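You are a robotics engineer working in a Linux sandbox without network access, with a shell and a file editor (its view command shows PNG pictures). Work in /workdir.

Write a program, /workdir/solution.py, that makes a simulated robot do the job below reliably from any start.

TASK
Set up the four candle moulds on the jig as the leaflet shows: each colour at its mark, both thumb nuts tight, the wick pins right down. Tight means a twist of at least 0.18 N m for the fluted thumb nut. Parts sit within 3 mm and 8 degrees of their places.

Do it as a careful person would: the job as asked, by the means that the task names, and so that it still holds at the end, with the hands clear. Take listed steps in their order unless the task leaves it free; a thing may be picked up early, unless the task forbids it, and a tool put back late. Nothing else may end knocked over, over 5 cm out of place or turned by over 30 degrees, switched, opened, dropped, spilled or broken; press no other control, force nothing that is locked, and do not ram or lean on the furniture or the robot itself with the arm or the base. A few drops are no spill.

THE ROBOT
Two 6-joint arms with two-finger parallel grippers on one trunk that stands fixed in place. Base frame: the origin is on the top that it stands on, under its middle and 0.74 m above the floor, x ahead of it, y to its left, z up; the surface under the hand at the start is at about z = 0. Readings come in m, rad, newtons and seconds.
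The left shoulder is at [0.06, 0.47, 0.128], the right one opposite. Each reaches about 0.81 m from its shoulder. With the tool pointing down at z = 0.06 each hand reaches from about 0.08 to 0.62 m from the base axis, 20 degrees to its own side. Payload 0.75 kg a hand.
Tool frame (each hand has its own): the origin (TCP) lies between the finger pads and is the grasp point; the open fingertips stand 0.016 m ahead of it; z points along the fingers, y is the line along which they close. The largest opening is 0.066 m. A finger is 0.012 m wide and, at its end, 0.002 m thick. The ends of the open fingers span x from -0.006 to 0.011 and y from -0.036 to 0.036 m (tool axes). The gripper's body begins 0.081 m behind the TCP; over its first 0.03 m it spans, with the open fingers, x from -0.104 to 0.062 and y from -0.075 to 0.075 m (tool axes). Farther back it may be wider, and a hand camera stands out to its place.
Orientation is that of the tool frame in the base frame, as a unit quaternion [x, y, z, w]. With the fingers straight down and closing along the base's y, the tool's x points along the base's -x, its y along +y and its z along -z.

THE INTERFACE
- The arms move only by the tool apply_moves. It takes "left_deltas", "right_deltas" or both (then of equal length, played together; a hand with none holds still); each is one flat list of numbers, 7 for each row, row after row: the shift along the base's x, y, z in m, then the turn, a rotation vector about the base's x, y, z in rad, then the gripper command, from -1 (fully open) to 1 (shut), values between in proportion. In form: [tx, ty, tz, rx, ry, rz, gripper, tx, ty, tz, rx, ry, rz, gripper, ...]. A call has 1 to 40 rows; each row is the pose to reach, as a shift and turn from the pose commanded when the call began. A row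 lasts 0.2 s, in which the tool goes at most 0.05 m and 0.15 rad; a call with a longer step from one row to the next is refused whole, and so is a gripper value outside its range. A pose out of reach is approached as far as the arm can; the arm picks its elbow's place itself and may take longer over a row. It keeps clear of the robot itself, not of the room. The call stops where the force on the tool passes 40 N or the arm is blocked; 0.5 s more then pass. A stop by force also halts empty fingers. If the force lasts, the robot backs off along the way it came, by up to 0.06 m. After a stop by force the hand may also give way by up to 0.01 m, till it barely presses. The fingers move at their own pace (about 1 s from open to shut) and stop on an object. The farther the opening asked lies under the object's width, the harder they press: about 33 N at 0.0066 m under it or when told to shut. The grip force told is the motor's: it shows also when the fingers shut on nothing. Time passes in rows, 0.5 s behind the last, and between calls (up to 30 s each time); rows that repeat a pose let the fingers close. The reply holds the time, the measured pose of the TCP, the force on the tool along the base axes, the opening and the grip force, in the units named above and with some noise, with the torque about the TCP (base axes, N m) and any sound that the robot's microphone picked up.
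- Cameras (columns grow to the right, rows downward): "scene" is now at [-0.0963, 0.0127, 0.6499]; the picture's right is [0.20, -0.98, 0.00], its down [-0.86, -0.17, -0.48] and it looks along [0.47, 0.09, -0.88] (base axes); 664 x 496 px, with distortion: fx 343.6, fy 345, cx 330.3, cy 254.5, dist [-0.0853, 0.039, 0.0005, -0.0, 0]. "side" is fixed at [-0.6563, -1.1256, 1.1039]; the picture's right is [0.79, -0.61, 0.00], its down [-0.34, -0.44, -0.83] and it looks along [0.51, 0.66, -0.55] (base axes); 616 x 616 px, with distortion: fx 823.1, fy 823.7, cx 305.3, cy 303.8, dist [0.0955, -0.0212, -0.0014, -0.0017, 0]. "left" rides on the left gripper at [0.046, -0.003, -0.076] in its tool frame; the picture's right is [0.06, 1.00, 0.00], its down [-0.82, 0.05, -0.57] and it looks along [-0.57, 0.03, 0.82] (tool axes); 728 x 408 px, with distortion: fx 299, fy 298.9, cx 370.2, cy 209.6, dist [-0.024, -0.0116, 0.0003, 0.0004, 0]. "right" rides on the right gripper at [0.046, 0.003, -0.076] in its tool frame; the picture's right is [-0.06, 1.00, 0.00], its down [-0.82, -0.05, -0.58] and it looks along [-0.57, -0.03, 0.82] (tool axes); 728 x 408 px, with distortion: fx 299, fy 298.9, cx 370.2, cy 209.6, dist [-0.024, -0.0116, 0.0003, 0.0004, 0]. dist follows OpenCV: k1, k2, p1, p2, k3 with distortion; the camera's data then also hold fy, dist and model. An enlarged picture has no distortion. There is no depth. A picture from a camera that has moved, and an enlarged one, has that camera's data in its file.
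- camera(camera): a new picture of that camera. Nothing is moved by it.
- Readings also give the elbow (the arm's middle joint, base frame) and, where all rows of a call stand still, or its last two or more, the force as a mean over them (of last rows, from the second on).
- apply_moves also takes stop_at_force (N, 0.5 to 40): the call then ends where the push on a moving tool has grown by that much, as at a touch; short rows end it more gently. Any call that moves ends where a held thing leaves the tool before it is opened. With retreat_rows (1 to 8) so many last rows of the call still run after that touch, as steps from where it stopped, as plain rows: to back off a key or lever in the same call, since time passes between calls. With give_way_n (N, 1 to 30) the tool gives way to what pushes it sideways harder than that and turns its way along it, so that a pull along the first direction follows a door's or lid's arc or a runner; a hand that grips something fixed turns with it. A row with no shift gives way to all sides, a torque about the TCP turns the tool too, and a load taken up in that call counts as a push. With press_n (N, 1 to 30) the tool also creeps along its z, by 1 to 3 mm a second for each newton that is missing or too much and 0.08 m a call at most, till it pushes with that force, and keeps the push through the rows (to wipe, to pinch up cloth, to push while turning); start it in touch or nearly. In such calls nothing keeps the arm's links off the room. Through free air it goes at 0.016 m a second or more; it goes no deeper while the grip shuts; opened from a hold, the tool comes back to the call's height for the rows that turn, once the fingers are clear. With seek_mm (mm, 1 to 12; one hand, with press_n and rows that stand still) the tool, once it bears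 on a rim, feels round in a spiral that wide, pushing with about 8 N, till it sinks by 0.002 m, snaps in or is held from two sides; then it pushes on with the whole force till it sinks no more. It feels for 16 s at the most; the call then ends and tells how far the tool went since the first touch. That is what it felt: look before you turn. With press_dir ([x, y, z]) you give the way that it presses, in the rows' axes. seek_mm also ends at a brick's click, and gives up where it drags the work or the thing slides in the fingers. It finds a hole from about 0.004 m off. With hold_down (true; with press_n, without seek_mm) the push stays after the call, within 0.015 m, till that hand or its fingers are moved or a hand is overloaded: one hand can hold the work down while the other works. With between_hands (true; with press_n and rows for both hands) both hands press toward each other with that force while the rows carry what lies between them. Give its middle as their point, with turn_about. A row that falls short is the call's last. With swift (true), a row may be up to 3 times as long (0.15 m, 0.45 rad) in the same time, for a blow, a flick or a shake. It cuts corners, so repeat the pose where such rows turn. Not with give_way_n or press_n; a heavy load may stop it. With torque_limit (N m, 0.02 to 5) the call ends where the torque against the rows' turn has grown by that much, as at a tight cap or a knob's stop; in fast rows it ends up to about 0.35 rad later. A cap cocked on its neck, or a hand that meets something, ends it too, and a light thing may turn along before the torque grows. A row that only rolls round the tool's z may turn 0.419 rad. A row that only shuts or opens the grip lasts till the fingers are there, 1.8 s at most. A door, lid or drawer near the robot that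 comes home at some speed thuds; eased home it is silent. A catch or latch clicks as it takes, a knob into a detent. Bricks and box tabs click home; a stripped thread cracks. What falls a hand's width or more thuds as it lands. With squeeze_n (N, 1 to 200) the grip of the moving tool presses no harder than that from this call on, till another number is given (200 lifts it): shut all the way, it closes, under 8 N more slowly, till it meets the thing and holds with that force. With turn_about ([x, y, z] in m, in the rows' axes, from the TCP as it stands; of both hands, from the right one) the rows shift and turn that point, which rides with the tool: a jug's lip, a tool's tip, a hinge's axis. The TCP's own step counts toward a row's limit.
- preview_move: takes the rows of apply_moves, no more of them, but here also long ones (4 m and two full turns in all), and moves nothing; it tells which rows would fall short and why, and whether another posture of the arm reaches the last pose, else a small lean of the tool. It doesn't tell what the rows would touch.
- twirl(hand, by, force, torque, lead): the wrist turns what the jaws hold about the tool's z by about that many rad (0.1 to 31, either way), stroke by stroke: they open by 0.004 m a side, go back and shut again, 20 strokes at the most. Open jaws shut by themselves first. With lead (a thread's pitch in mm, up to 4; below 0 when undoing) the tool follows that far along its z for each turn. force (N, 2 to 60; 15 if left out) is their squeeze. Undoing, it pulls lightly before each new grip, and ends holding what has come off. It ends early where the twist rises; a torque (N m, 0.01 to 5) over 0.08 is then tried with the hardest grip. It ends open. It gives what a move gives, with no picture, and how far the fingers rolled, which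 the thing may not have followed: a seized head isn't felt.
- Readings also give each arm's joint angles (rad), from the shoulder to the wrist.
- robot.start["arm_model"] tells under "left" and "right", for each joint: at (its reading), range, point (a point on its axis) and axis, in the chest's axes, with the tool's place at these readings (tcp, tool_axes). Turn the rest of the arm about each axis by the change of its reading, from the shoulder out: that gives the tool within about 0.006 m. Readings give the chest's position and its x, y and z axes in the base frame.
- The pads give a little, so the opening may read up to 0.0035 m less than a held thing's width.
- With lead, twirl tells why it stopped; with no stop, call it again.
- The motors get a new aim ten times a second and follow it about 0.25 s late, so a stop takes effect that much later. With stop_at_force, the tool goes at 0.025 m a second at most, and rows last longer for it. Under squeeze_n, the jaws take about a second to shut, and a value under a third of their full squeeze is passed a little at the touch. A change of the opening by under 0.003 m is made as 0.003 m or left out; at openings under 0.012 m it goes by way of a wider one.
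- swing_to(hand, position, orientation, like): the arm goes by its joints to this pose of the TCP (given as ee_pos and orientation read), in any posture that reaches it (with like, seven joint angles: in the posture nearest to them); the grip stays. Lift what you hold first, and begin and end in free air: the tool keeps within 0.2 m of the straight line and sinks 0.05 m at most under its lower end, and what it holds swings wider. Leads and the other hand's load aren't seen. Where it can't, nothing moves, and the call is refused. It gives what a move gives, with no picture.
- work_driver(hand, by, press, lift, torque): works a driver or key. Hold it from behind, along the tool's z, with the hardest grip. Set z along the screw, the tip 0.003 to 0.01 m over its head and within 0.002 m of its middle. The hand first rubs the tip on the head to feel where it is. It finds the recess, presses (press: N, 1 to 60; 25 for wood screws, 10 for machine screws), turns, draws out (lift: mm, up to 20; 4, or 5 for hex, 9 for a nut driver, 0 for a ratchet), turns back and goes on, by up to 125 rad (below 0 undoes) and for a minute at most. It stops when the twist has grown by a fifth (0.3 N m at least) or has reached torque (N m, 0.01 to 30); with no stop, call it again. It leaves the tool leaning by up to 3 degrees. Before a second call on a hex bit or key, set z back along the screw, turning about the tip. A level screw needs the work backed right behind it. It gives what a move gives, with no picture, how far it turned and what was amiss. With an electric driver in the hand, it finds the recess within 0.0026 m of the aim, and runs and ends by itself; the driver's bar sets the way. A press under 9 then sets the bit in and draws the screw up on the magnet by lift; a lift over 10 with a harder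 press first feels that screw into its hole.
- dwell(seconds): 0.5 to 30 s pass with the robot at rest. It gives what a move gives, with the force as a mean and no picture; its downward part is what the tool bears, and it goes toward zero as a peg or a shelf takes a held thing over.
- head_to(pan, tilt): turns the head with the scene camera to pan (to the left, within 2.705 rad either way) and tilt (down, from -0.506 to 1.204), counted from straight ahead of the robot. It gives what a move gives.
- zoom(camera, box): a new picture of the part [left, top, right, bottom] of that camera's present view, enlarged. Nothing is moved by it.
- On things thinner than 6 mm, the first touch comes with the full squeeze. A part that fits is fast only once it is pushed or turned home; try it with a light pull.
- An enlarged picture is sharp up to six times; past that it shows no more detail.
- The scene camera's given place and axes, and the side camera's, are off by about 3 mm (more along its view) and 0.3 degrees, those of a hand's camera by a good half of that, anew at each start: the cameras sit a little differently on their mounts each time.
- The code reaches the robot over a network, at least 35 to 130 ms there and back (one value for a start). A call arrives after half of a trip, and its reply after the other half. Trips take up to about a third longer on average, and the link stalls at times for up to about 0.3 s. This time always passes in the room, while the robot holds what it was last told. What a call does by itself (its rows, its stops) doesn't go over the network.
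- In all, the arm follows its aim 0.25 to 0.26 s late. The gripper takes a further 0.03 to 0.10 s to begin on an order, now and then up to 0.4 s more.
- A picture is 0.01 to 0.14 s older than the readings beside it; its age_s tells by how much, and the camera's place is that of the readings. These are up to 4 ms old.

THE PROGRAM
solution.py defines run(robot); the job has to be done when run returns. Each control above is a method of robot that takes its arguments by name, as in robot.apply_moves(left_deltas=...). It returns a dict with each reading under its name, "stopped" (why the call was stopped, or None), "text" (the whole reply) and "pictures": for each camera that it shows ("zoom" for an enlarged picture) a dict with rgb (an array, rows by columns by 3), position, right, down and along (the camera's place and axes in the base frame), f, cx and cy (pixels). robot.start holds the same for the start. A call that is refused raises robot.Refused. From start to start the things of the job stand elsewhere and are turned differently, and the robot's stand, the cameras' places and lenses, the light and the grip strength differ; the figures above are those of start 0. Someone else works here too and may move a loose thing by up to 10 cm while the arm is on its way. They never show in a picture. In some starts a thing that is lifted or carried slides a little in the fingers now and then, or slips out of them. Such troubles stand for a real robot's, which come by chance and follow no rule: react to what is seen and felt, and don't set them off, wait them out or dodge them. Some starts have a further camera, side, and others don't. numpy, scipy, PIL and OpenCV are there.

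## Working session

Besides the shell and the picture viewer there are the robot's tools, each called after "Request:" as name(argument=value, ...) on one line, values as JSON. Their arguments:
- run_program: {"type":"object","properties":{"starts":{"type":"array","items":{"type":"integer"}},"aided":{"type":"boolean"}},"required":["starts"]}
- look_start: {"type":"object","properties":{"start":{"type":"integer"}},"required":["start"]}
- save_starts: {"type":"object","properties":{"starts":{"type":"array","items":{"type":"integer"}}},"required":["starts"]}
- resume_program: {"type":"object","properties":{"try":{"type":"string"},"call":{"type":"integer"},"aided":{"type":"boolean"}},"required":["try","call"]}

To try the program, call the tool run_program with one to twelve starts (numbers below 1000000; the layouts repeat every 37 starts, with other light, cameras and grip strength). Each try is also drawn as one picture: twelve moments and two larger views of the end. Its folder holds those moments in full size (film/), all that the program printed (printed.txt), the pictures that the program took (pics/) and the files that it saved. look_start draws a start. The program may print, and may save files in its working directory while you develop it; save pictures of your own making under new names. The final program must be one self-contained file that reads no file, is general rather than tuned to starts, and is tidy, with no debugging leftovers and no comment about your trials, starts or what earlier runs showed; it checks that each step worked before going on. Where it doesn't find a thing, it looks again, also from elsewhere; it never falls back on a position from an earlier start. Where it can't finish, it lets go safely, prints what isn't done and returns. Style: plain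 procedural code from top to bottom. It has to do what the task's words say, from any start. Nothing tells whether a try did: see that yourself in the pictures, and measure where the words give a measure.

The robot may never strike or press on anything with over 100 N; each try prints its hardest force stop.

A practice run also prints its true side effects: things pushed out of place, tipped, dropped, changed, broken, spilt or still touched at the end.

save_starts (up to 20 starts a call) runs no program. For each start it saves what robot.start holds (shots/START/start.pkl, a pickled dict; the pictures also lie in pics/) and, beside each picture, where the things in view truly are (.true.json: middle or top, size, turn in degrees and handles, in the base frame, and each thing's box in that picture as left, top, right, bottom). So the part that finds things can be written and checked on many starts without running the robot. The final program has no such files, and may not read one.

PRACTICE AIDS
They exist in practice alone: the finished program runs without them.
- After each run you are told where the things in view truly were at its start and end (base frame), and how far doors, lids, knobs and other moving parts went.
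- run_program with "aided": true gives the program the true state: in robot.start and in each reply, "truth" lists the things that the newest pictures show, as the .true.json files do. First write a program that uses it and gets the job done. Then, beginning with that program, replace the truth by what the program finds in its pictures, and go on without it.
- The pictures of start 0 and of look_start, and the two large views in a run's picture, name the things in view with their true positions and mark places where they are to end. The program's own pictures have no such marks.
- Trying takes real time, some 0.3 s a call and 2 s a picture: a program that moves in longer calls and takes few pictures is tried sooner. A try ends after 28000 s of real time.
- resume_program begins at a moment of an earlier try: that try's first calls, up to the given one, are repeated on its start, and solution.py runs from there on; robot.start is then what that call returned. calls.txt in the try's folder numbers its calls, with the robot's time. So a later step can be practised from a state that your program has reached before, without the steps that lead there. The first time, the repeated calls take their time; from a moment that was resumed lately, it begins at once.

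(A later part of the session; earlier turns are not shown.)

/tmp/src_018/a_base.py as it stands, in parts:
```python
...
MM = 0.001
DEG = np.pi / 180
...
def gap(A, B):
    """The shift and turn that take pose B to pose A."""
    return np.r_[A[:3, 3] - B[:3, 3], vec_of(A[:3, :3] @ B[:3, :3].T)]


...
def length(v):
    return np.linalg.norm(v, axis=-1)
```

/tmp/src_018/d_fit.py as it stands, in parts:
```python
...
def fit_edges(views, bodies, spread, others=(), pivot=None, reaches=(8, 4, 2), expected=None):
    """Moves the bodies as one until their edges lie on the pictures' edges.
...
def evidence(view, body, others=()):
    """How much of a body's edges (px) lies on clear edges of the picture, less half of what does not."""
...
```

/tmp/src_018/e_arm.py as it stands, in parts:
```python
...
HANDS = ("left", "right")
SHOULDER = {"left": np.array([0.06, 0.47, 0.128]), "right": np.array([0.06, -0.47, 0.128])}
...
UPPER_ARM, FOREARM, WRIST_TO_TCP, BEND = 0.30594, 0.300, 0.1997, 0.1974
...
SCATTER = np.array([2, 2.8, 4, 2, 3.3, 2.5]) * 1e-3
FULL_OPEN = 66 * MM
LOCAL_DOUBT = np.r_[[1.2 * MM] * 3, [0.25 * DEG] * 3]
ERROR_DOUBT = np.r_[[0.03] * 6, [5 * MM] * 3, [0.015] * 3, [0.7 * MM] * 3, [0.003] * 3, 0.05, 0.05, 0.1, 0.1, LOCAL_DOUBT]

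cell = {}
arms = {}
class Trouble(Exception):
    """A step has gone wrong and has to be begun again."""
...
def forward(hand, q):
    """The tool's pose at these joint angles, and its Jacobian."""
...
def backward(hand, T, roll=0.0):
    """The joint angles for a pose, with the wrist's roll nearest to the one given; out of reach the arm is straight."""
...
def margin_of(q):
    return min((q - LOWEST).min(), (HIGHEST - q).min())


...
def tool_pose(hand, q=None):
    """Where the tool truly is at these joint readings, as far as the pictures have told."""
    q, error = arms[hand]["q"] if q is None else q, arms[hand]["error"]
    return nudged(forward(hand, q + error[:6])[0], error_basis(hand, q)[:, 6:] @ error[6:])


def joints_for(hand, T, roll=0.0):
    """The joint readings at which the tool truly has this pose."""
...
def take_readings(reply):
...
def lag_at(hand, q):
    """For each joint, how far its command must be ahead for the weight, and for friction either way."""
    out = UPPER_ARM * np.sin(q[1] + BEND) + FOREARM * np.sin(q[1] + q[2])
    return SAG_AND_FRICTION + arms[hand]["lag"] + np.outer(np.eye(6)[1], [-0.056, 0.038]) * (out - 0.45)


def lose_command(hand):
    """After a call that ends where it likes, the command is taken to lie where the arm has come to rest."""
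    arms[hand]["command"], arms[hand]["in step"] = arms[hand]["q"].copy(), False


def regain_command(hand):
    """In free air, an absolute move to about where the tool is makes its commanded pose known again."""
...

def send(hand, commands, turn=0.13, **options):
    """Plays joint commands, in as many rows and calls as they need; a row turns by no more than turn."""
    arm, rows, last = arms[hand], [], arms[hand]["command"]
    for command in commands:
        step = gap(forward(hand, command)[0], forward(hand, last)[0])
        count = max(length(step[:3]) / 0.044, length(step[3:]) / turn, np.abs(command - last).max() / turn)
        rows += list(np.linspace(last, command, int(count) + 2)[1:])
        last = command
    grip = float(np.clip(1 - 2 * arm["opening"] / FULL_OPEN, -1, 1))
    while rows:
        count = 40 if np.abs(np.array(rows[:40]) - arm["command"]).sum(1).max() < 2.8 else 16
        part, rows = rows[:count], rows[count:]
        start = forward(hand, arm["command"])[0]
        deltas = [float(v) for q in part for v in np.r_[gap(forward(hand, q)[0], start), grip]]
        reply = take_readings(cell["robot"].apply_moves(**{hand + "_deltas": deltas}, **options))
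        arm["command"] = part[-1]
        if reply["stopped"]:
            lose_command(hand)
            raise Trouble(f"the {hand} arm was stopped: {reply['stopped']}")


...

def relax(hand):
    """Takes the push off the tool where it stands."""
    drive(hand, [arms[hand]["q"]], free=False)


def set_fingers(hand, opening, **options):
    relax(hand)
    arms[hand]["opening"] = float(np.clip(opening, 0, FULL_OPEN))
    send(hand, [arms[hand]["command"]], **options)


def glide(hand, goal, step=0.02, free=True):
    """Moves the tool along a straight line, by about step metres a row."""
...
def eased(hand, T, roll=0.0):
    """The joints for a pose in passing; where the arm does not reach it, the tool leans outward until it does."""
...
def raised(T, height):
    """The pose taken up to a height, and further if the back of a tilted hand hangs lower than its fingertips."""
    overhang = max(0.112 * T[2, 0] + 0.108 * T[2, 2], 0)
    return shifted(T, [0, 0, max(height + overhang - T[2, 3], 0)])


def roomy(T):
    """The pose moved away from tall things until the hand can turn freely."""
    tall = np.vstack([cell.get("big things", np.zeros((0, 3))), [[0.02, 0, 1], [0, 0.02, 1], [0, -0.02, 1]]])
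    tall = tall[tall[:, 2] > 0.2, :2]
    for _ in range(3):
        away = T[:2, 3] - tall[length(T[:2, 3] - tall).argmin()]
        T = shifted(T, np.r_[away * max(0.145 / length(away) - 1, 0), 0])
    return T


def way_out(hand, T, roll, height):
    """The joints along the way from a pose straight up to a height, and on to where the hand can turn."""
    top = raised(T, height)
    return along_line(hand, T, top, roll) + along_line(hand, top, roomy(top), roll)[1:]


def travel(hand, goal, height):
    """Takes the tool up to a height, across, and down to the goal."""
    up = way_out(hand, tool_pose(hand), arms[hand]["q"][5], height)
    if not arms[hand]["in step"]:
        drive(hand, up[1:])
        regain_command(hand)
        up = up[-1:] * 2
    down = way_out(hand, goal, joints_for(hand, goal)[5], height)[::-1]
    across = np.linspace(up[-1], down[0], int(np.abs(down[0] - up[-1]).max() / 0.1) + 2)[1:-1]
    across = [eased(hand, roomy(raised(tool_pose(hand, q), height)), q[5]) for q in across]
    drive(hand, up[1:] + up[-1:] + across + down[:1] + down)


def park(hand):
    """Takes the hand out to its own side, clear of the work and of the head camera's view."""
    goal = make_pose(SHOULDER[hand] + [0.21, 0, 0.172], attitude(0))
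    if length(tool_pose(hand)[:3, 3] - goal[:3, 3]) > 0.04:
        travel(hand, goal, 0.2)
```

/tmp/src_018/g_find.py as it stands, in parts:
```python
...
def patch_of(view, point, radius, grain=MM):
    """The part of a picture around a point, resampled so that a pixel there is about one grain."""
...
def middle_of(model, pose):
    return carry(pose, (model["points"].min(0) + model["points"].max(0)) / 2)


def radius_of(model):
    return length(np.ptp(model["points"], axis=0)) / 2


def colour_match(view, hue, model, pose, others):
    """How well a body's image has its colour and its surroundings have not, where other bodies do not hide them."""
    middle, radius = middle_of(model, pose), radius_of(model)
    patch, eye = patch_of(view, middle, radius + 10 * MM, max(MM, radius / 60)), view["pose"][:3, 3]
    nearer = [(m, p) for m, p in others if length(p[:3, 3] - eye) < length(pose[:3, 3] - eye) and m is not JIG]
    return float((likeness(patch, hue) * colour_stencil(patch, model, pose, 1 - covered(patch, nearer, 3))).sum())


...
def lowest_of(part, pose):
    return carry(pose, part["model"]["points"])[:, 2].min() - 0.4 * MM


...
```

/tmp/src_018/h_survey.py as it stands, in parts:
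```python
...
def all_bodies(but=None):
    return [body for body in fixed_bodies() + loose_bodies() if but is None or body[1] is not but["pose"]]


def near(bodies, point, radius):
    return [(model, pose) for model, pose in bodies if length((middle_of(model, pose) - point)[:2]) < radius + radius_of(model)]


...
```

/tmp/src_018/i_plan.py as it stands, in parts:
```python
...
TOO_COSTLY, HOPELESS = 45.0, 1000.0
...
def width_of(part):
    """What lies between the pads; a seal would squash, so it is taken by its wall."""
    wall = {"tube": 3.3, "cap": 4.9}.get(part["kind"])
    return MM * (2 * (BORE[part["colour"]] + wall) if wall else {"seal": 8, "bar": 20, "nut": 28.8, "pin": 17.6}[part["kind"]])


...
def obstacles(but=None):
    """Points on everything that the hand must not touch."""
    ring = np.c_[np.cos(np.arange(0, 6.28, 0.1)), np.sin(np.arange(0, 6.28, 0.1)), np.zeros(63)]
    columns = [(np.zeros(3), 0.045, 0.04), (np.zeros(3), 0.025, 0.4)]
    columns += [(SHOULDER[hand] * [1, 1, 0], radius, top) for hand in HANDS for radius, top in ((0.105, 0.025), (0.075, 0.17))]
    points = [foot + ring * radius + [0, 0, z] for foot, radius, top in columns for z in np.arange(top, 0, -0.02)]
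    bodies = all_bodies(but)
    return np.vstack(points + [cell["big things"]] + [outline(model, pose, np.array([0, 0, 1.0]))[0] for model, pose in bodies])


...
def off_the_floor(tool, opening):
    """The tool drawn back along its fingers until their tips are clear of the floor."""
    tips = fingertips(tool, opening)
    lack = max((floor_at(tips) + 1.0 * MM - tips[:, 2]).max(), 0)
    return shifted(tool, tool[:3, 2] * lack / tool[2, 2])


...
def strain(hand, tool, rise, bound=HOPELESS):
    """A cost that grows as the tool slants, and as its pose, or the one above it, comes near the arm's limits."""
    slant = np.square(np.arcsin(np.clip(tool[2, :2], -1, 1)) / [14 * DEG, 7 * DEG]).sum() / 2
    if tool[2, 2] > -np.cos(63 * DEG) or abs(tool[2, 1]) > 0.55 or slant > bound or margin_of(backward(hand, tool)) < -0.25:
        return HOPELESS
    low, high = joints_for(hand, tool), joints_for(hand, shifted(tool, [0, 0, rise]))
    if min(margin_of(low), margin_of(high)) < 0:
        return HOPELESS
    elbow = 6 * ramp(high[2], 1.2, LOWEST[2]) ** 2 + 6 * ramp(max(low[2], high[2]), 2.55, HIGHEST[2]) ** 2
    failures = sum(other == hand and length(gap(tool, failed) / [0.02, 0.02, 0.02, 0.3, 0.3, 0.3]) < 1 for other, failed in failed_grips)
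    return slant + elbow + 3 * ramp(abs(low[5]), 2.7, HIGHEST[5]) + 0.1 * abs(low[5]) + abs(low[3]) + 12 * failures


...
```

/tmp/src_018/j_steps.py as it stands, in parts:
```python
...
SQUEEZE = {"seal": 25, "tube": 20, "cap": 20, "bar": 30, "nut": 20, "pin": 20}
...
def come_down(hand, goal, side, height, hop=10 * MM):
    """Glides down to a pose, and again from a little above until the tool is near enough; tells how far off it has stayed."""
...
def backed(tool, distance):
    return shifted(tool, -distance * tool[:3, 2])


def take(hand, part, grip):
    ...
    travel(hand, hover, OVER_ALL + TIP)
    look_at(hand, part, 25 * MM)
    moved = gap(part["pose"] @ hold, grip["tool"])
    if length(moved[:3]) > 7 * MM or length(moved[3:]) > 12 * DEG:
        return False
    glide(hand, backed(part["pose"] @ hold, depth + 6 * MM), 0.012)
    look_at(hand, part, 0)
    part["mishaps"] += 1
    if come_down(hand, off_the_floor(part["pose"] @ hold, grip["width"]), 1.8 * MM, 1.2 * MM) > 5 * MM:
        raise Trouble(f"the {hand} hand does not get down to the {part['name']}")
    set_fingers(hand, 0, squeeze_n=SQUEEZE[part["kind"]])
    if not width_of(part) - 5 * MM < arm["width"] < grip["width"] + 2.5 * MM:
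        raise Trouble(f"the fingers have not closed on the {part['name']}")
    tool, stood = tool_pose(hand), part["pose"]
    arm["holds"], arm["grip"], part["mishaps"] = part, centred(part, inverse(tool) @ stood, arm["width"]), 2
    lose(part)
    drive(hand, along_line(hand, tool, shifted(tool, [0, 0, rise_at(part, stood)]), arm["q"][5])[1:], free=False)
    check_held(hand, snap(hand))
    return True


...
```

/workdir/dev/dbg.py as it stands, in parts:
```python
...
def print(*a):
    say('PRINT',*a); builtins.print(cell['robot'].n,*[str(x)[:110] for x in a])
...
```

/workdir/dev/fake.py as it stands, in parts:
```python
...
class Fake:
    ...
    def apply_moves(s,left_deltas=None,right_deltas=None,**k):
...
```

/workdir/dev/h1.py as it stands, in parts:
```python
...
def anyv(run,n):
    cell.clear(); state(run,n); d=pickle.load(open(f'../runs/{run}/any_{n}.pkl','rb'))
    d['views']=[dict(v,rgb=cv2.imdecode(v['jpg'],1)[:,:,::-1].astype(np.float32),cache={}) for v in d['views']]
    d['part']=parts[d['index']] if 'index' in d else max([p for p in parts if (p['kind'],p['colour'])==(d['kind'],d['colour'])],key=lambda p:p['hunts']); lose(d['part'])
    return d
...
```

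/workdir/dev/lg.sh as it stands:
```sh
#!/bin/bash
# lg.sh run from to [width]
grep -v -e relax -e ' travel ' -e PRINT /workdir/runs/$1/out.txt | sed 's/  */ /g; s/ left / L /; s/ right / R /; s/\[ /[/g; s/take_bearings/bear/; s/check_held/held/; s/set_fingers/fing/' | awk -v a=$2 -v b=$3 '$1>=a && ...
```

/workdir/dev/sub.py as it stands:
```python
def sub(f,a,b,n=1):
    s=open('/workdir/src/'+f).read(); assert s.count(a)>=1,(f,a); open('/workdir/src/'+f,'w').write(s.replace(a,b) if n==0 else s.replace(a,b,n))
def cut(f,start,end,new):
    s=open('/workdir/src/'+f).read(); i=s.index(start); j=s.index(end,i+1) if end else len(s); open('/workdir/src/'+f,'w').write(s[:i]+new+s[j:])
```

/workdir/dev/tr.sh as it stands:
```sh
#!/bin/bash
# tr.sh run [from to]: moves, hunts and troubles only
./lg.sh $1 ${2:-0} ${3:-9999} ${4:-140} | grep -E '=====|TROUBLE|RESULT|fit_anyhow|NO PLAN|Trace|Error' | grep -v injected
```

View /workdir/pics/a.png

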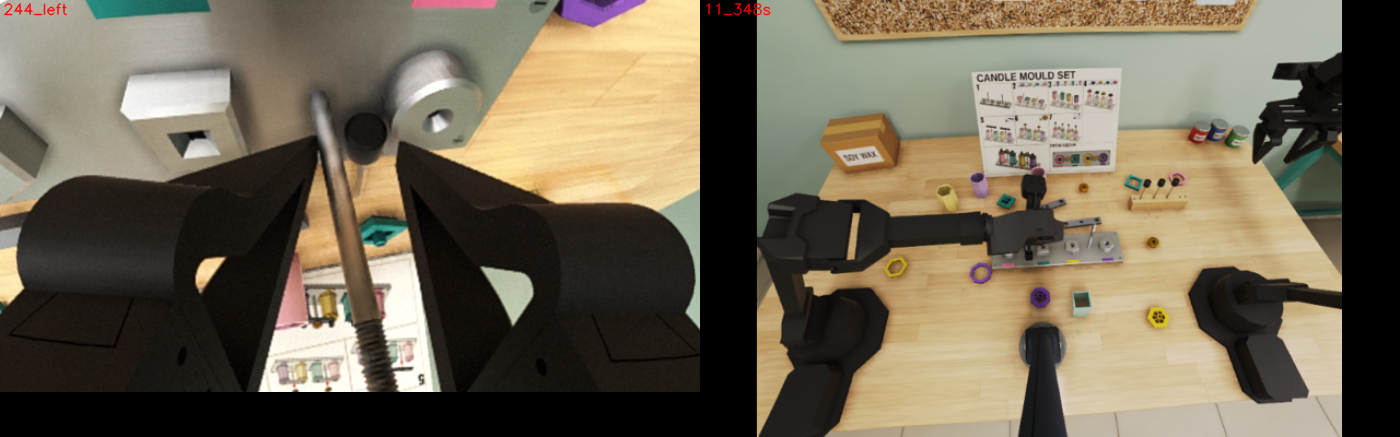

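```bash
cd /workdir/dev; cat sub.py; python3 - <<'E'
from sub import *
f='../src/e_arm.py'
sub(f,'''FULL_OPEN = 66 * MM
''','''FULL_OPEN = 66 * MM
MAST = np.linspace([0, 0, 0.07], [-0.16, 0, 0.57], 26)
''')
cut(f,'def send(hand','def relax(hand','''def strays(hand, q, shift, turn):
    """Whether the tool is farther than by a shift or a turn from where these joint angles would have it."""
    off = gap(forward(hand, q)[0], forward(hand, arms[hand]["q"])[0])
    return length(off[:3]) > shift or length(off[3:]) > turn


def send(hand, commands, turn=0.13, **options):
    """Plays joint commands, in as many rows and calls as they need; a row turns by no more than turn."""
    arm, rows, last = arms[hand], [], arms[hand]["command"]
    for command in commands:
        steps = np.array([forward(hand, q)[1] @ (command - last) for q in np.linspace(last, command, 3)])
        count = max(length(steps[:, :3]).max() / 0.044, length(steps[:, 3:]).max() / turn, np.abs(command - last).max() / turn)
        rows += list(np.linspace(last, command, int(count) + 2)[1:])
        last = command
    grip = float(np.clip(1 - 2 * arm["opening"] / FULL_OPEN, -1, 1))
    while rows:
        count = 40 if np.abs(np.array(rows[:40]) - arm["command"]).sum(1).max() < 2.8 else 16
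        part, rows = rows[:count], rows[count:]
        start = forward(hand, arm["command"])[0]
        deltas = [float(v) for q in part for v in np.r_[gap(forward(hand, q)[0], start), grip]]
        reply = take_readings(cell["robot"].apply_moves(**{hand + "_deltas": deltas}, **options))
        arm["command"] = part[-1]
        if reply["stopped"] or strays(hand, part[-1] - lag_at(hand, part[-1])[:, 0], 50 * MM, 20 * DEG):
            lose_command(hand)
            raise Trouble(f"the {hand} arm was stopped: {reply['stopped'] or 'it does not follow'}")


def drive(hand, path, free=True):
    """Leads the joints through these readings; each command is ahead by what weight and friction hold back.

    Moves through free air teach how much that is, or show that the arm is out of step with its command.
    """
    arm, commands = arms[hand], []
    last, way, run = arm["q"], np.zeros(6), np.zeros(6)
    for q in path:
        moves = np.abs(q - last) > np.where(way * (q - last) > 0, 0, 0.001)
        turned = moves & (np.sign(q - last) != way)
        run = np.where(turned, 0, run) + moves * np.abs(q - last)
        way, last = np.where(moves, np.sign(q - last), way), np.where(moves, q, last)
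        commands.append(last + (lag_at(hand, last) * np.c_[np.ones(6), way]).sum(1))
    send(hand, commands)
    if free and strays(hand, last, 11 * MM, 2.5 * DEG):
        arm["in step"], arm["lag"] = False, arm["lag"] / 2
    if free and arm["in step"]:
        for j in np.flatnonzero(run > 0.006):
            H, P = np.array([1, way[j]]), arm["lag doubt"][j] + np.diag([0.02, 0.004]) * SCATTER[j] ** 2
            gain = P @ H / (H @ P @ H + SCATTER[j] ** 2)
            arm["lag"][j] += gain * np.clip(last[j] - arm["q"][j], -3 * SCATTER[j], 3 * SCATTER[j])
            arm["lag doubt"][j] = P - np.outer(gain, H @ P)


''')
sub(f,'''    tall = np.vstack([cell.get("big things", np.zeros((0, 3))), [[0.02, 0, 1], [0, 0.02, 1], [0, -0.02, 1]]])
    tall = tall[tall[:, 2] > 0.2, :2]
''','''    tall = np.vstack([cell.get("big things", np.zeros((0, 3))), MAST + [0.03, 0.02, 0], MAST + [0.03, -0.02, 0]])
    tall = tall[tall[:, 2] > 0.2, :2]
''')
cut(f,'def travel(hand','def park(hand','''def travel(hand, goal, height):
    """Takes the tool up to a height, across, and down to the goal."""
    for _ in range(2):
        up = way_out(hand, tool_pose(hand), arms[hand]["q"][5], height)
        if not arms[hand]["in step"]:
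            drive(hand, up[1:], free=False)
            regain_command(hand)
            up = up[-1:] * 2
        down = way_out(hand, goal, joints_for(hand, goal)[5], height)[::-1]
        across = np.linspace(up[-1], down[0], int(np.abs(down[0] - up[-1]).max() / 0.1) + 2)[1:-1]
        across = [eased(hand, roomy(raised(tool_pose(hand, q), height)), q[5]) for q in across]
        drive(hand, up[1:] + up[-1:] + across + down[:1] + down)
        if not strays(hand, down[-1], 11 * MM, 2.5 * DEG):
            return
    raise Trouble(f"the {hand} arm does not get to where it is sent")


''')
f='../src/i_plan.py'
sub(f,'''    columns = [(np.zeros(3), 0.045, 0.04), (np.zeros(3), 0.025, 0.4)]
    columns += [(SHOULDER[hand] * [1, 1, 0], radius, top) for hand in HANDS for radius, top in ((0.105, 0.025), (0.075, 0.17))]
    points = [foot + ring * radius + [0, 0, z] for foot, radius, top in columns for z in np.arange(top, 0, -0.02)]
''','''    columns = [(SHOULDER[hand] * [1, 1, 0], radius, top) for hand in HANDS for radius, top in ((0.105, 0.025), (0.075, 0.17))]
    columns.append((np.zeros(3), 0.042, 0.07))
    points = [foot + ring * radius + [0, 0, z] for foot, radius, top in columns for z in np.arange(top, 0, -0.02)]
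    points += [centre + ring[::3] * 0.026 for centre in MAST]
''')
sub(f,'''    if tool[2, 2] > -np.cos(63 * DEG) or abs(tool[2, 1]) > 0.55 or slant > bound or margin_of(backward(hand, tool)) < -0.25:
        return HOPELESS
''','''    wrist = tool[:3, 3] - WRIST_TO_TCP * tool[:3, 2]
    behind_mast = wrist[0] < 0 and wrist[1] * np.sign(SHOULDER[hand][1]) < 0.1
    if tool[2, 2] > -np.cos(63 * DEG) or abs(tool[2, 1]) > 0.55 or slant > bound or behind_mast or margin_of(backward(hand, tool)) < -0.25:
        return HOPELESS
''')
f='../src/j_steps.py'
sub(f,'''    if come_down(hand, off_the_floor(part["pose"] @ hold, grip["width"]), 1.8 * MM, 1.2 * MM) > 5 * MM:
        raise Trouble(f"the {hand} hand does not get down to the {part['name']}")
    set_fingers(hand, 0, squeeze_n=SQUEEZE[part["kind"]])
    if not width_of(part) - 5 * MM < arm["width"] < grip["width"] + 2.5 * MM:
        raise Trouble(f"the fingers have not closed on the {part['name']}")
''','''    if come_down(hand, off_the_floor(part["pose"] @ hold, grip["width"]), 1.8 * MM, 1.2 * MM) < 5 * MM:
        set_fingers(hand, 0, squeeze_n=SQUEEZE[part["kind"]])
    if arm["opening"] or not width_of(part) - 5 * MM < arm["width"] < grip["width"] + 2.5 * MM:
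        set_fingers(hand, max(grip["opening"], arm["width"] + 4 * MM))
        glide(hand, backed(tool_pose(hand), back), 0.012, free=False)
        raise Trouble(f"the fingers have not closed on the {part['name']}")
''')
E
grep -n "MAST\|roomy" ../src/*; sed -n 1,30p h1.py
```

```text
def sub(f,a,b,n=1):
    s=open('/workdir/src/'+f).read(); assert s.count(a)>=1,(f,a); open('/workdir/src/'+f,'w').write(s.replace(a,b) if n==0 else s.replace(a,b,n))
def cut(f,start,end,new):
    s=open('/workdir/src/'+f).read(); i=s.index(start); j=s.index(end,i+1) if end else len(s); open('/workdir/src/'+f,'w').write(s[:i]+new+s[j:])
../src/e_arm.py:12:MAST = np.linspace([0, 0, 0.07], [-0.16, 0, 0.57], 26)
../src/e_arm.py:231:def roomy(T):
../src/e_arm.py:233:    tall = np.vstack([cell.get("big things", np.zeros((0, 3))), MAST + [0.03, 0.02, 0], MAST + [0.03, -0.02, 0]])
../src/e_arm.py:244:    return along_line(hand, T, top, roll) + along_line(hand, top, roomy(top), roll)[1:]
../src/e_arm.py:257:        across = [eased(hand, roomy(raised(tool_pose(hand, q), height)), q[5]) for q in across]
../src/i_plan.py:60:    points += [centre + ring[::3] * 0.026 for centre in MAST]
../src/k_hunt.py:29:        cost = strain(hand, tool, 0) + length(roomy(tool)[:3, 3] - tool[:3, 3]) / MM + 5 * length(tool[:3, 3] - tool_pose(hand)[:3, 3])
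# overlays of fit_anyhow: run:call ...   (REFIT=1 fits again)
exec(open("off.py").read())
import time
def anyv(run,n):
    cell.clear(); state(run,n); d=pickle.load(open(f'../runs/{run}/any_{n}.pkl','rb'))
    d['views']=[dict(v,rgb=cv2.imdecode(v['jpg'],1)[:,:,::-1].astype(np.float32),cache={}) for v in d['views']]
    d['part']=parts[d['index']] if 'index' in d else max([p for p in parts if (p['kind'],p['colour'])==(d['kind'],d['colour'])],key=lambda p:p['hunts']); lose(d['part'])
    return d
if __name__=='__main__' and sys.argv[0].endswith('h1.py'):
    ims=[]
    for a in sys.argv[1:]:
        run,_,n=a.partition(':')
        for n in [int(n)] if n else [int(f.split('_')[-1][:-4]) for f in sorted(glob.glob(f'../runs/{run}/any_*.pkl'),key=lambda f:int(f.split('_')[-1][:-4]))]:
            d=anyv(run,n); r=d['res']
            if os.environ.get('REFIT'): t=time.time(); r=fit_anyhow(d['part'],d['views'],d['point']); print(run,n,d['part']['name'],'%.2f -> %.2f'%(d['res'][0],r[0]),'%.1fs'%(time.time()-t),'lean %.0f -> %.0f'%(lean_of(d['res'][1])/DEG,lean_of(r[1])/DEG),(middle_of(d['part']['model'],r[1])-middle_of(d['part']['model'],d['res'][1]))*1000)
            for v in d['views']:
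                im=draw(v,[(d['part']['model'],r[1])],near(all_bodies(),d['point'],.15))[:,160:568].copy(); cv2.putText(im,f'{run[9:]}:{n} {r[0]:.2f} {lean_of(r[1])/DEG:.0f}',(3,20),0,0.7,(255,0,0),2,cv2.LINE_AA); ims.append(im)
    mont(ims,'../pics/a.png',int(os.environ.get('COLS',6)),int(os.environ.get('W',300)))
```

```bash
cd /workdir/dev; ./tr.sh 018_start5 | head -30; ./tr.sh 018_start7 | tail -22; COLS=6 W=300 python3 h1.py 018_start17:339 018_start17:393 018_start17:414 018_start9:71 018_start9:102 018_start15:223 018_start5:79 018_start7:243 018_start11:93 && echo ok
```

```text
 18 13 ===== bar -> R bar right 2.62 tilt 16.0 cant 0.0 head 89.4 32.0 at [452.0 -29.1 0. ] to [282.4 -82.7 101. ]
 79 123 fit_anyhow bar 0.33 point [282.5 -90.0 17. ] [289.3 -84.4 27.2] lean 83.4 low 11.7
 88 159 fit_anyhow bar 0.23 point [288.9 -130.4 35. ] [285.0 -105.2 24.4] lean 26.2 low 13.6
106 214 fit_anyhow bar 0.00 point [311.0 -128.5 152. ] [314.9 -121.3 139.4] lean 66.4 low 83.6
116 255 fit_anyhow bar 0.09 point [303.9 139.5 23. ] [317.7 134.5 39.0] lean 63.0 low 27.5
127 297 fit_anyhow bar 0.18 point [286.7 84.2 119. ] [313.5 92.7 54.4] lean 64.0 low 42.7
135 328 fit_anyhow bar 0.12 point [344.7 69.7 152. ] [331.2 58.0 141.5] lean 83.4 low 102.9
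153 382 fit_anyhow bar 0.15 point [285.4 79.0 128. ] [294.2 84.9 97.7] lean 90.2 low 38.8
181 428 TROUBLE Trouble('the bar is not to be found')
192 431 RESULT ('bar', 'failed')
192 431 ===== nut -> R nut right 0.07 tilt -0.0 cant 0.0 head 48.0 40.8 at [289.5 -221.3 0. ] to [282.4 -82.7 111. ]
234 472 fit_anyhow nut 0.66 point [219.6 -107.7 5. ] [218.0 -106.9 10.3] lean 178.8 low 2.1
234 472 NO PLAN [218.08 -106.9 8.1] lean 178.8 low 0.0
234 472 RESULT ('nut', 'no plan')
234 472 ===== teal tube -> teal tube L 0.30 tilt -0.0 cant 0.0 head -107.1 50.6 at [463.2 223.4 0. ] to [282.7 38.2 24. ]
282 535 fit_anyhow teal tube 0.87 point [340.8 127.3 29. ] [341.7 122.9 35.4 ] lean 90.6 low 14.3
282 535 ===== teal tube -> table L 12.58 tilt 42.5 cant -3.0 head -95.3 50.6 at [346.7 157.5 35. ] to [85. 30. 0.]
304 583 RESULT ('teal tube', 'ok')
304 583 ===== pin -> purple pin R 0.12 tilt -0.0 cant 0.0 head 59.8 29.6 at [419.6 -291.8 4.5 ] to [282.3 -127.7 22. ]
348 627 fit_anyhow pin 0.72 point [219.7 -210.7 11. ] [179.5 -193.5 9.9] lean 87.1 low 2.5
348 627 ===== pin -> purple pin R 11.42 tilt 39.1 cant 0.1 head 157.0 29.6 at [129.6 -172.6 7.2] to [282.3 -127.7 22. ]
373 678 TROUBLE Trouble('the R arm was stopped: stopped in row 1 (right hand): the held thing L the tool; the commanded pose is now the meas
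409 706 fit_anyhow pin 0.72 point [182.3 -128.1 8. ] [220.1 -146.8 17.4] lean 98.1 low 1.0
409 706 ===== pin -> purple pin R 21.27 tilt 42.1 cant 0.2 head -24.0 29.6 at [269.1 -168.5 24.1] to [282.3 -127.7 22. ]
421 738 TROUBLE Trouble('the R hand does not get down to the pin')
435 748 RESULT ('pin', 'failed')
 18 13 ===== pin -> yellow pin R 9.54 tilt 8.0 cant 0.0 head 59.7 29.6 at [426.2 -329.9 4.5 ] to [290.3 -35.8 22. ]
 73 101 fit_anyhow pin 0.85 point [272.8 -40.6 119. ] [282.6 -37.2 70.0] lean 9.6 low 16.2
 73 101 ===== pin -> pink pin L 2.07 tilt 10.5 cant 8.0 head -108.7 29.6 at [291.3 -34.6 16.4 ] to [291.0 130.1 22. ]
111 178 TROUBLE Trouble('the pink pin does not sit in its place')
144 211 fit_anyhow pin 0.83 point [286.8 144.1 113. ] [287.3 137.8 70.4] lean 7.4 low 16.3
144 211 ===== pin -> pink pin L 0.29 tilt -0.5 cant 0.0 head -74.9 29.6 at [289.1 131.0 16.3] to [291.0 130.1 22. ]
171 260 TROUBLE Trouble('the pink pin does not sit in its place')
183 268 RESULT ('pin', 'failed')
183 268 ===== bar -> R bar right 0.70 tilt 8.0 cant 0.0 head 83.6 32.0 at [398.2 -31.3 0. ] to [290.1 -80.8 101. ]
231 327 fit_anyhow bar 0.03 point [313.5 -39.4 44. ] [316.7 -51.5 49.4] lean 82.5 low 19.4
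243 374 fit_anyhow bar 0.32 point [319.7 -105.9 17. ] [331.1 -93.3 25.7] lean 0.7 low 19.9
265 445 fit_anyhow bar 0.14 point [300.6 -7.6 35. ] [313.3 -9.2 51.5] lean 48.5 low 24.6
276 486 fit_anyhow bar 0.08 point [306.9 -37.2 77. ] [311.3 -32.3 74.4] lean 86.3 low 57.2
337 598 fit_anyhow bar 0.00 point [280.9 152.3 17. ] [282.1 174.6 11.0] lean 50.9 low -2.0
337 598 TROUBLE Trouble('the bar is not to be found')
350 622 RESULT ('bar', 'failed')
350 622 ===== teal cap -> teal cap L 0.20 tilt -0.0 cant 0.0 head 19.2 53.8 at [510.5 368.6 0. ] to [290.6 40.1 87. ]
396 679 fit_anyhow teal cap 0.88 point [268.2 -0.8 23. ] [265.0 0.1 29.0] lean 0.1 low 17.3
396 679 ===== teal cap -> table R 17.90 tilt 16.0 cant 0.0 head 139.0 48.8 at [265.0 0.1 16. ] to [115. 0. 0.]
422 736 RESULT ('teal cap', 'ok')
ok
```

View /workdir/pics/a.png

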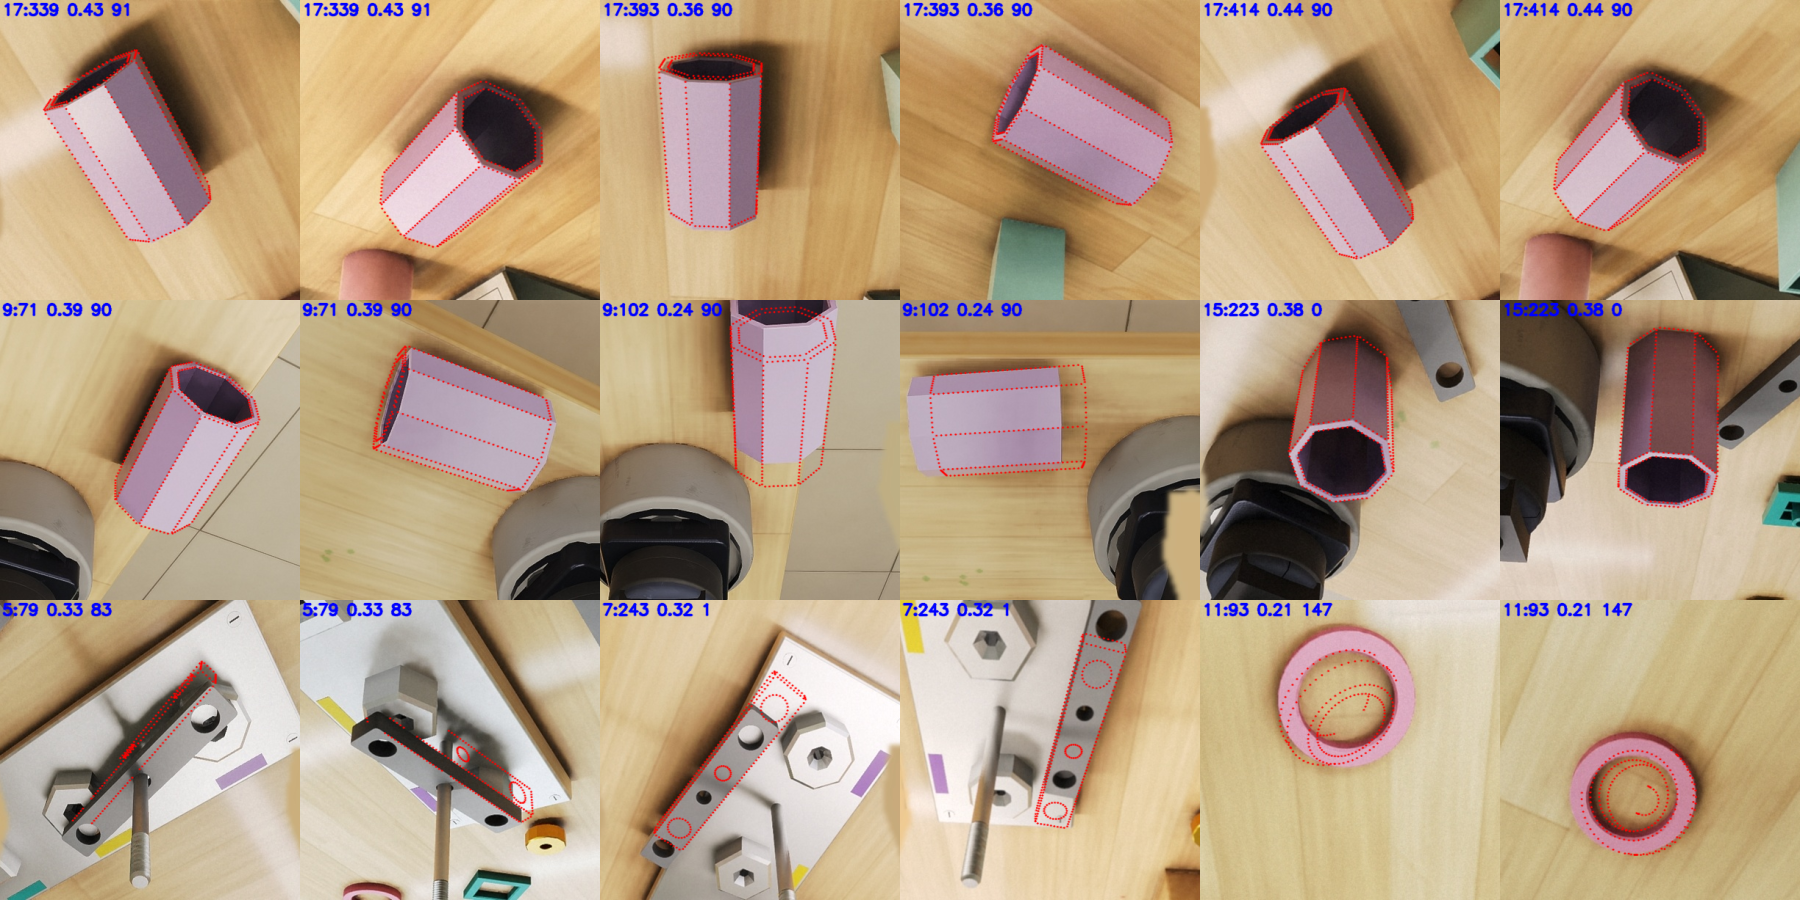

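```bash
cd /workdir/dev; cat > z7.py <<'E'
exec(open("h1.py").read().split("if __name__")[0])
for f in sorted(glob.glob('../runs/01[78]*/any_*.pkl')):
    run,n=f.split('/')[2],int(f.split('_')[-1][:-4]); d=anyv(run,n); part=d['part']; pose=d['res'][1]
    if pose is None: continue
    model=part['model']; others=near(all_bodies(),d['point'],.15); mid=middle_of(model,pose); r=radius_of(model)
    P=[patch_of(v,mid,r+0.02,np.clip(r/60,0.7*MM,1.1*MM)/2) for v in d['views']]
    fits=[fit_edges([p],[(model,pose)],[1.5*MM]*3+[DEG]*3,others,mid,(4,2,2)) for p in P]
    col=[colour_match(p,part['hue'],model,f[0]@pose,others) for p,f in zip(P,fits)]
    print(run[9:],n,part['name'],'%.2f'%d['res'][0],'share',np.array([f[1] for f in fits]),'col',np.array(col),'ev',np.array([evidence(p,(model,f[0]@pose),others) for p,f in zip(P,fits)]).astype(int),'low %.0f'%(lowest_of(part,pose)*1000))
E
python3 z7.py | sort -k3,4 | awk '{print}' | cut -c1-100
```

```text
5 106 bar 0.00 share [0.3  0.17] col [-0.04 -0.02] ev [ -41 -279] low 84
7 337 bar 0.00 share [0.31 0.47] col [ 0. -0.] ev [-57 212] low -2
7 231 bar 0.03 share [0.17 0.23] col [ 0.04 -0.  ] ev [-127  -97] low 19
7 276 bar 0.08 share [0.25 0.41] col [0.   0.12] ev [-80 125] low 57
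5 116 bar 0.09 share [0.5  0.47] col [0.06 0.02] ev [137 116] low 28
9 437 bar 0.10 share [0.47 0.24] col [-0.03  0.18] ev [ 116 -210] low 3
5 135 bar 0.12 share [0.28 0.51] col [ 0.15 -0.11] ev [-106  170] low 103
7 265 bar 0.14 share [0.31 0.43] col [0.14 0.15] ev [-56  60] low 25
5 153 bar 0.15 share [0.63 0.21] col [0.23 0.03] ev [  26 -128] low 39
9 445 bar 0.15 share [0.44 0.34] col [0.01 0.3 ] ev [157 -58] low 22
5 127 bar 0.18 share [0.46 0.31] col [0.04 0.35] ev [111 -37] low 43
5 88 bar 0.23 share [0.38 0.38] col [0.29 0.43] ev [30 28] low 14
7 243 bar 0.32 share [0.54 0.54] col [0.13 0.61] ev [290 251] low 20
5 79 bar 0.33 share [0.4 0.6] col [0.54 0.31] ev [-65 221] low 12
2 462 bar 0.47 share [0.83 0.65] col [0.66 0.17] ev [504 378] low -3
9 460 bar 0.58 share [0.97 0.9 ] col [0.46 0.3 ] ev [834 707] low 1
3 157 bar 0.59 share [0.95 0.79] col [0.37 0.52] ev [588 535] low 0
1 155 bar 0.63 share [0.84 0.96] col [0.27 0.73] ev [626 741] low 1
15 80 bar 0.74 share [0.95 0.96] col [0.59 0.6 ] ev [696 677] low 0
17 275 bar 0.84 share [0.96 0.97] col [0.73 0.75] ev [537 557] low 3
19 69 nut 0.61 share [0.67 0.59] col [0.89 0.9 ] ev [209 129] low -1
3 68 nut 0.61 share [0.83 0.89] col [0.16 0.89] ev [273 294] low 2
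15 405 nut 0.62 share [0.76 0.75] col [0.35 0.92] ev [288 255] low 1
0 247 nut 0.64 share [0.77 0.82] col [0.25 0.93] ev [315 316] low 3
1 223 nut 0.65 share [0.82 0.86] col [0.4  0.76] ev [340 372] low 1
5 234 nut 0.66 share [0.81 0.84] col [0.27 0.93] ev [362 309] low 2
19 112 nut 0.68 share [0.8 0.9] col [0.49 0.75] ev [250 315] low 2
17 482 nut 0.69 share [0.89 0.91] col [0.2  0.91] ev [297 322] low 3
0 334 nut 0.70 share [0.9  0.95] col [0.92 0.25] ev [304 266] low 2
9 250 nut 0.73 share [0.84 0.81] col [0.81 0.7 ] ev [392 324] low 17
1 270 nut 0.76 share [0.81 0.93] col [0.69 0.82] ev [247 318] low 1
0 294 nut 0.83 share [0.9  0.95] col [0.79 0.79] ev [347 409] low 2
15 470 nut 0.84 share [0.97 0.9 ] col [0.93 0.66] ev [322 328] low 1
9 299 nut 0.84 share [0.93 0.94] col [0.84 0.76] ev [301 394] low 3
2 372 pin 0.00 share [0.39 0.35] col [ 0. -0.] ev [-18  10] low -2
4 102 pin 0.40 share [0.51 0.4 ] col [0.25 0.35] ev [43  1] low 31
4 69 pin 0.40 share [0.52 0.59] col [0.54 0.39] ev [68 62] low 9
4 136 pin 0.42 share [0.52 0.51] col [0.52 0.34] ev [58  8] low -19
0 68 pin 0.63 share [0.74 0.67] col [0.89 0.9 ] ev [159 166] low -0
3 290 pin 0.66 share [0.74 0.61] col [0.82 0.81] ev [186 207] low -3
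19 336 pin 0.70 share [0.89 0.75] col [0.8 0.8] ev [387 258] low 2
15 320 pin 0.71 share [0.74 0.76] col [0.76 0.86] ev [199 320] low 2
5 348 pin 0.72 share [0.66 0.84] col [0.87 0.9 ] ev [235 302] low 3
5 409 pin 0.72 share [0.92 0.63] col [0.74 0.91] ev [383 188] low 1
19 450 pin 0.73 share [0.89 0.81] col [0.56 0.9 ] ev [155 202] low 17
2 384 pin 0.75 share [0.79 0.81] col [0.86 0.62] ev [151 166] low 16
19 385 pin 0.76 share [0.62 0.94] col [0.84 0.91] ev [270 334] low -1
8 210 pin 0.76 share [0.85 0.8 ] col [0.87 0.81] ev [351 330] low 0
17 123 pin 0.77 share [0.9  0.81] col [0.92 0.81] ev [308 242] low 1
17 78 pin 0.77 share [0.85 0.87] col [0.82 0.78] ev [211 336] low 1
2 297 pin 0.81 share [0.86 0.83] col [0.87 0.86] ev [356 335] low -0
7 144 pin 0.83 share [0.72 0.81] col [0.82 0.86] ev [ 89 180] low 16
7 73 pin 0.85 share [0.91 0.92] col [0.65 0.9 ] ev [196 252] low 16
17 185 pin 0.95 share [0.78 0.91] col [0.91 0.92] ev [189 254] low 16
11 109 pink cap 0.04 share [0.31 0.11] col [0.05 0.04] ev [ -37 -193] low -1
11 124 pink cap 0.00 share [0.08 0.39] col [ 0.   -0.02] ev [-183   -1] low 149
11 66 pink cap 0.06 share [0.19 0.11] col [0.25 0.11] ev [-235 -235] low 7
11 73 pink cap 0.07 share [0.28 0.3 ] col [0.05 0.06] ev [-85 -63] low 0
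11 93 pink cap 0.21 share [0.28 0.45] col [0.13 0.52] ev [-104   93] low -5
2 66 pink seal 0.72 share [0.81 0.85] col [0.56 0.9 ] ev [537 576] low 1
15 146 purple cap 0.76 share [0.89 0.74] col [0.87 0.9 ] ev [684 514] low -2
8 68 purple cap 0.77 share [0.84 0.81] col [0.86 0.88] ev [677 576] low 17
19 195 purple seal 0.77 share [0.87 0.83] col [0.85 0.73] ev [728 663] low 0
3 372 purple seal 0.79 share [0.84 0.81] col [0.86 0.88] ev [640 631] low 0
15 213 purple tube 0.08 share [0.17 0.24] col [0.32 0.06] ev [-280 -250] low 10
15 223 purple tube 0.38 share [0.96 0.9 ] col [0.16 0.17] ev [899 783] low 2
15 237 purple tube 0.75 share [0.9  0.98] col [0.41 0.86] ev [834 878] low 1
17 339 purple tube 0.43 share [0.83 0.85] col [0.27 0.22] ev [856 753] low -0
17 353 purple tube 0.14 share [0.43 0.46] col [0.13 0.12] ev [146 186] low 22
17 360 purple tube 0.00 share [0.02 0.02] col [0. 0.] ev [-600 -606] low 57
17 378 purple tube 0.10 share [0.3  0.21] col [0.25 0.2 ] ev [-150 -317] low -4
17 393 purple tube 0.36 share [0.76 0.92] col [0.18 0.21] ev [661 943] low -0
17 414 purple tube 0.44 share [0.93 0.95] col [0.23 0.2 ] ev [915 844] low -1
2 145 purple tube 0.45 share [0.87 0.9 ] col [0.24 0.27] ev [721 769] low -0
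2 155 purple tube 0.08 share [0.24 0.41] col [0.09 0.05] ev [-193   78] low -1
2 167 purple tube 0.46 share [0.74 0.94] col [0.45 0.12] ev [603 812] low 2
9 102 purple tube 0.24 share [0.41 0.59] col [0.23 0.2 ] ev [-78 315] low 5
9 113 purple tube 0.10 share [0.2  0.25] col [0.18 0.27] ev [-355 -163] low 13
9 125 purple tube 0.13 share [0.49 0.3 ] col [0.13 0.1 ] ev [189 -71] low 15
9 135 purple tube 0.11 share [0.22 0.21] col [0.42 0.09] ev [-230 -240] low -4
9 152 purple tube 0.11 share [0.48 0.5 ] col [0.05 0.05] ev [302 293] low 23
9 71 purple tube 0.39 share [0.83 0.54] col [0.46 0.2 ] ev [873 322] low 2
9 88 purple tube 0.00 share [0.09 0.21] col [-0.02  0.  ] ev [-220 -335] low 5
0 460 teal cap 0.89 share [0.91 0.93] col [0.9  0.91] ev [809 752] low 0
2 234 teal cap 0.86 share [0.9  0.93] col [0.95 0.83] ev [772 744] low 2
3 223 teal cap 0.91 share [0.97 0.91] col [0.91 0.95] ev [873 714] low 1
7 396 teal cap 0.88 share [0.93 0.93] col [0.9  0.92] ev [806 806] low 17
13 94 teal seal 0.88 share [0.87 0.98] col [0.89 0.88] ev [876 956] low 1
9 370 teal seal 0.91 share [0.91 0.98] col [0.94 0.91] ev [739 757] low 1
5 282 teal tube 0.87 share [0.9  0.97] col [0.97 0.79] ev [466 986] low 14
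8 142 teal tube 0.78 share [0.85 0.9 ] col [0.58 0.96] ev [861 800] low 1
1 340 yellow cap 0.85 share [0.89 0.97] col [0.72 0.94] ev [557 802] low 34
1 384 yellow cap 0.89 share [0.93 0.92] col [0.93 0.92] ev [786 669] low 1
1 432 yellow cap 0.90 share [0.94 0.93] col [0.93 0.92] ev [799 673] low 1
0 123 yellow seal 0.83 share [0.89 0.82] col [0.93 0.96] ev [787 774] low 1
0 130 yellow seal 0.00 share [0.26 0.27] col [ 0.   -0.02] ev [ -53 -109] low 34
0 148 yellow seal 0.19 share [0.21 0.43] col [0.55 0.26] ev [-170  -46] low 24
1 81 yellow seal 0.80 share [0.86 0.87] col [0.87 0.8 ] ev [806 538] low 19
19 258 yellow tube 0.61 share [0.78 0.73] col [0.67 0.72] ev [695 537] low -1
```

```bash
cd /workdir/dev; grep -E "DROPPED|examine|look_down" ../runs/018_start11/out.txt | sed 's/  */ /g' | cut -c1-120 | head -12; python3 -c "
import cv2
a=cv2.imread('../runs/018_start11/pano_17.jpg'); b=cv2.imread('../runs/018_start11/pano_48.jpg')
import numpy as np
cv2.imwrite('../pics/a.png',np.vstack([a[380:1150,100:1900],b[380:1150,100:1900]])[::1,::1])"
```

```text
 36 66 DROPPED pink cap [288.16 175.11 186.03] thud
 61 82 look_down_on [166.57 340.89 5. ] ('left', array([164.99, 443.48, 264.89]))
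 65 88 look_down_on [165.35 339.33 8. ] ('left', array([357.65, 340.98, 253.24]))
 66 88 examine pink cap [166.57 340.89 5. ] None
 68 99 look_down_on [397.57 253.89 5. ] ('left', array([450.98, 345.89, 265.36]))
 72 105 look_down_on [390.72 250.41 14. ] ('left', array([241.47, 510.02, 232.03]))
 73 105 examine pink cap [397.57 253.89 5. ] None
 76 117 look_down_on [288.16 175.11 0. ] ('left', array([287.48, 282. , 269.59]))
 88 148 look_down_on [ 173.87 -205.52 8. ] ('right', array([ 174.67, -311.63, 264.68]))
 92 157 look_down_on [ 173.87 -205.52 8. ] ('right', array([ 122.01, -116.17, 266.41]))
 93 157 examine pink cap [ 172.57 -211.11 5. ] None
 98 178 look_down_on [366.87 149.65 0. ] ('left', array([368.61, 257.44, 268.35]))
```

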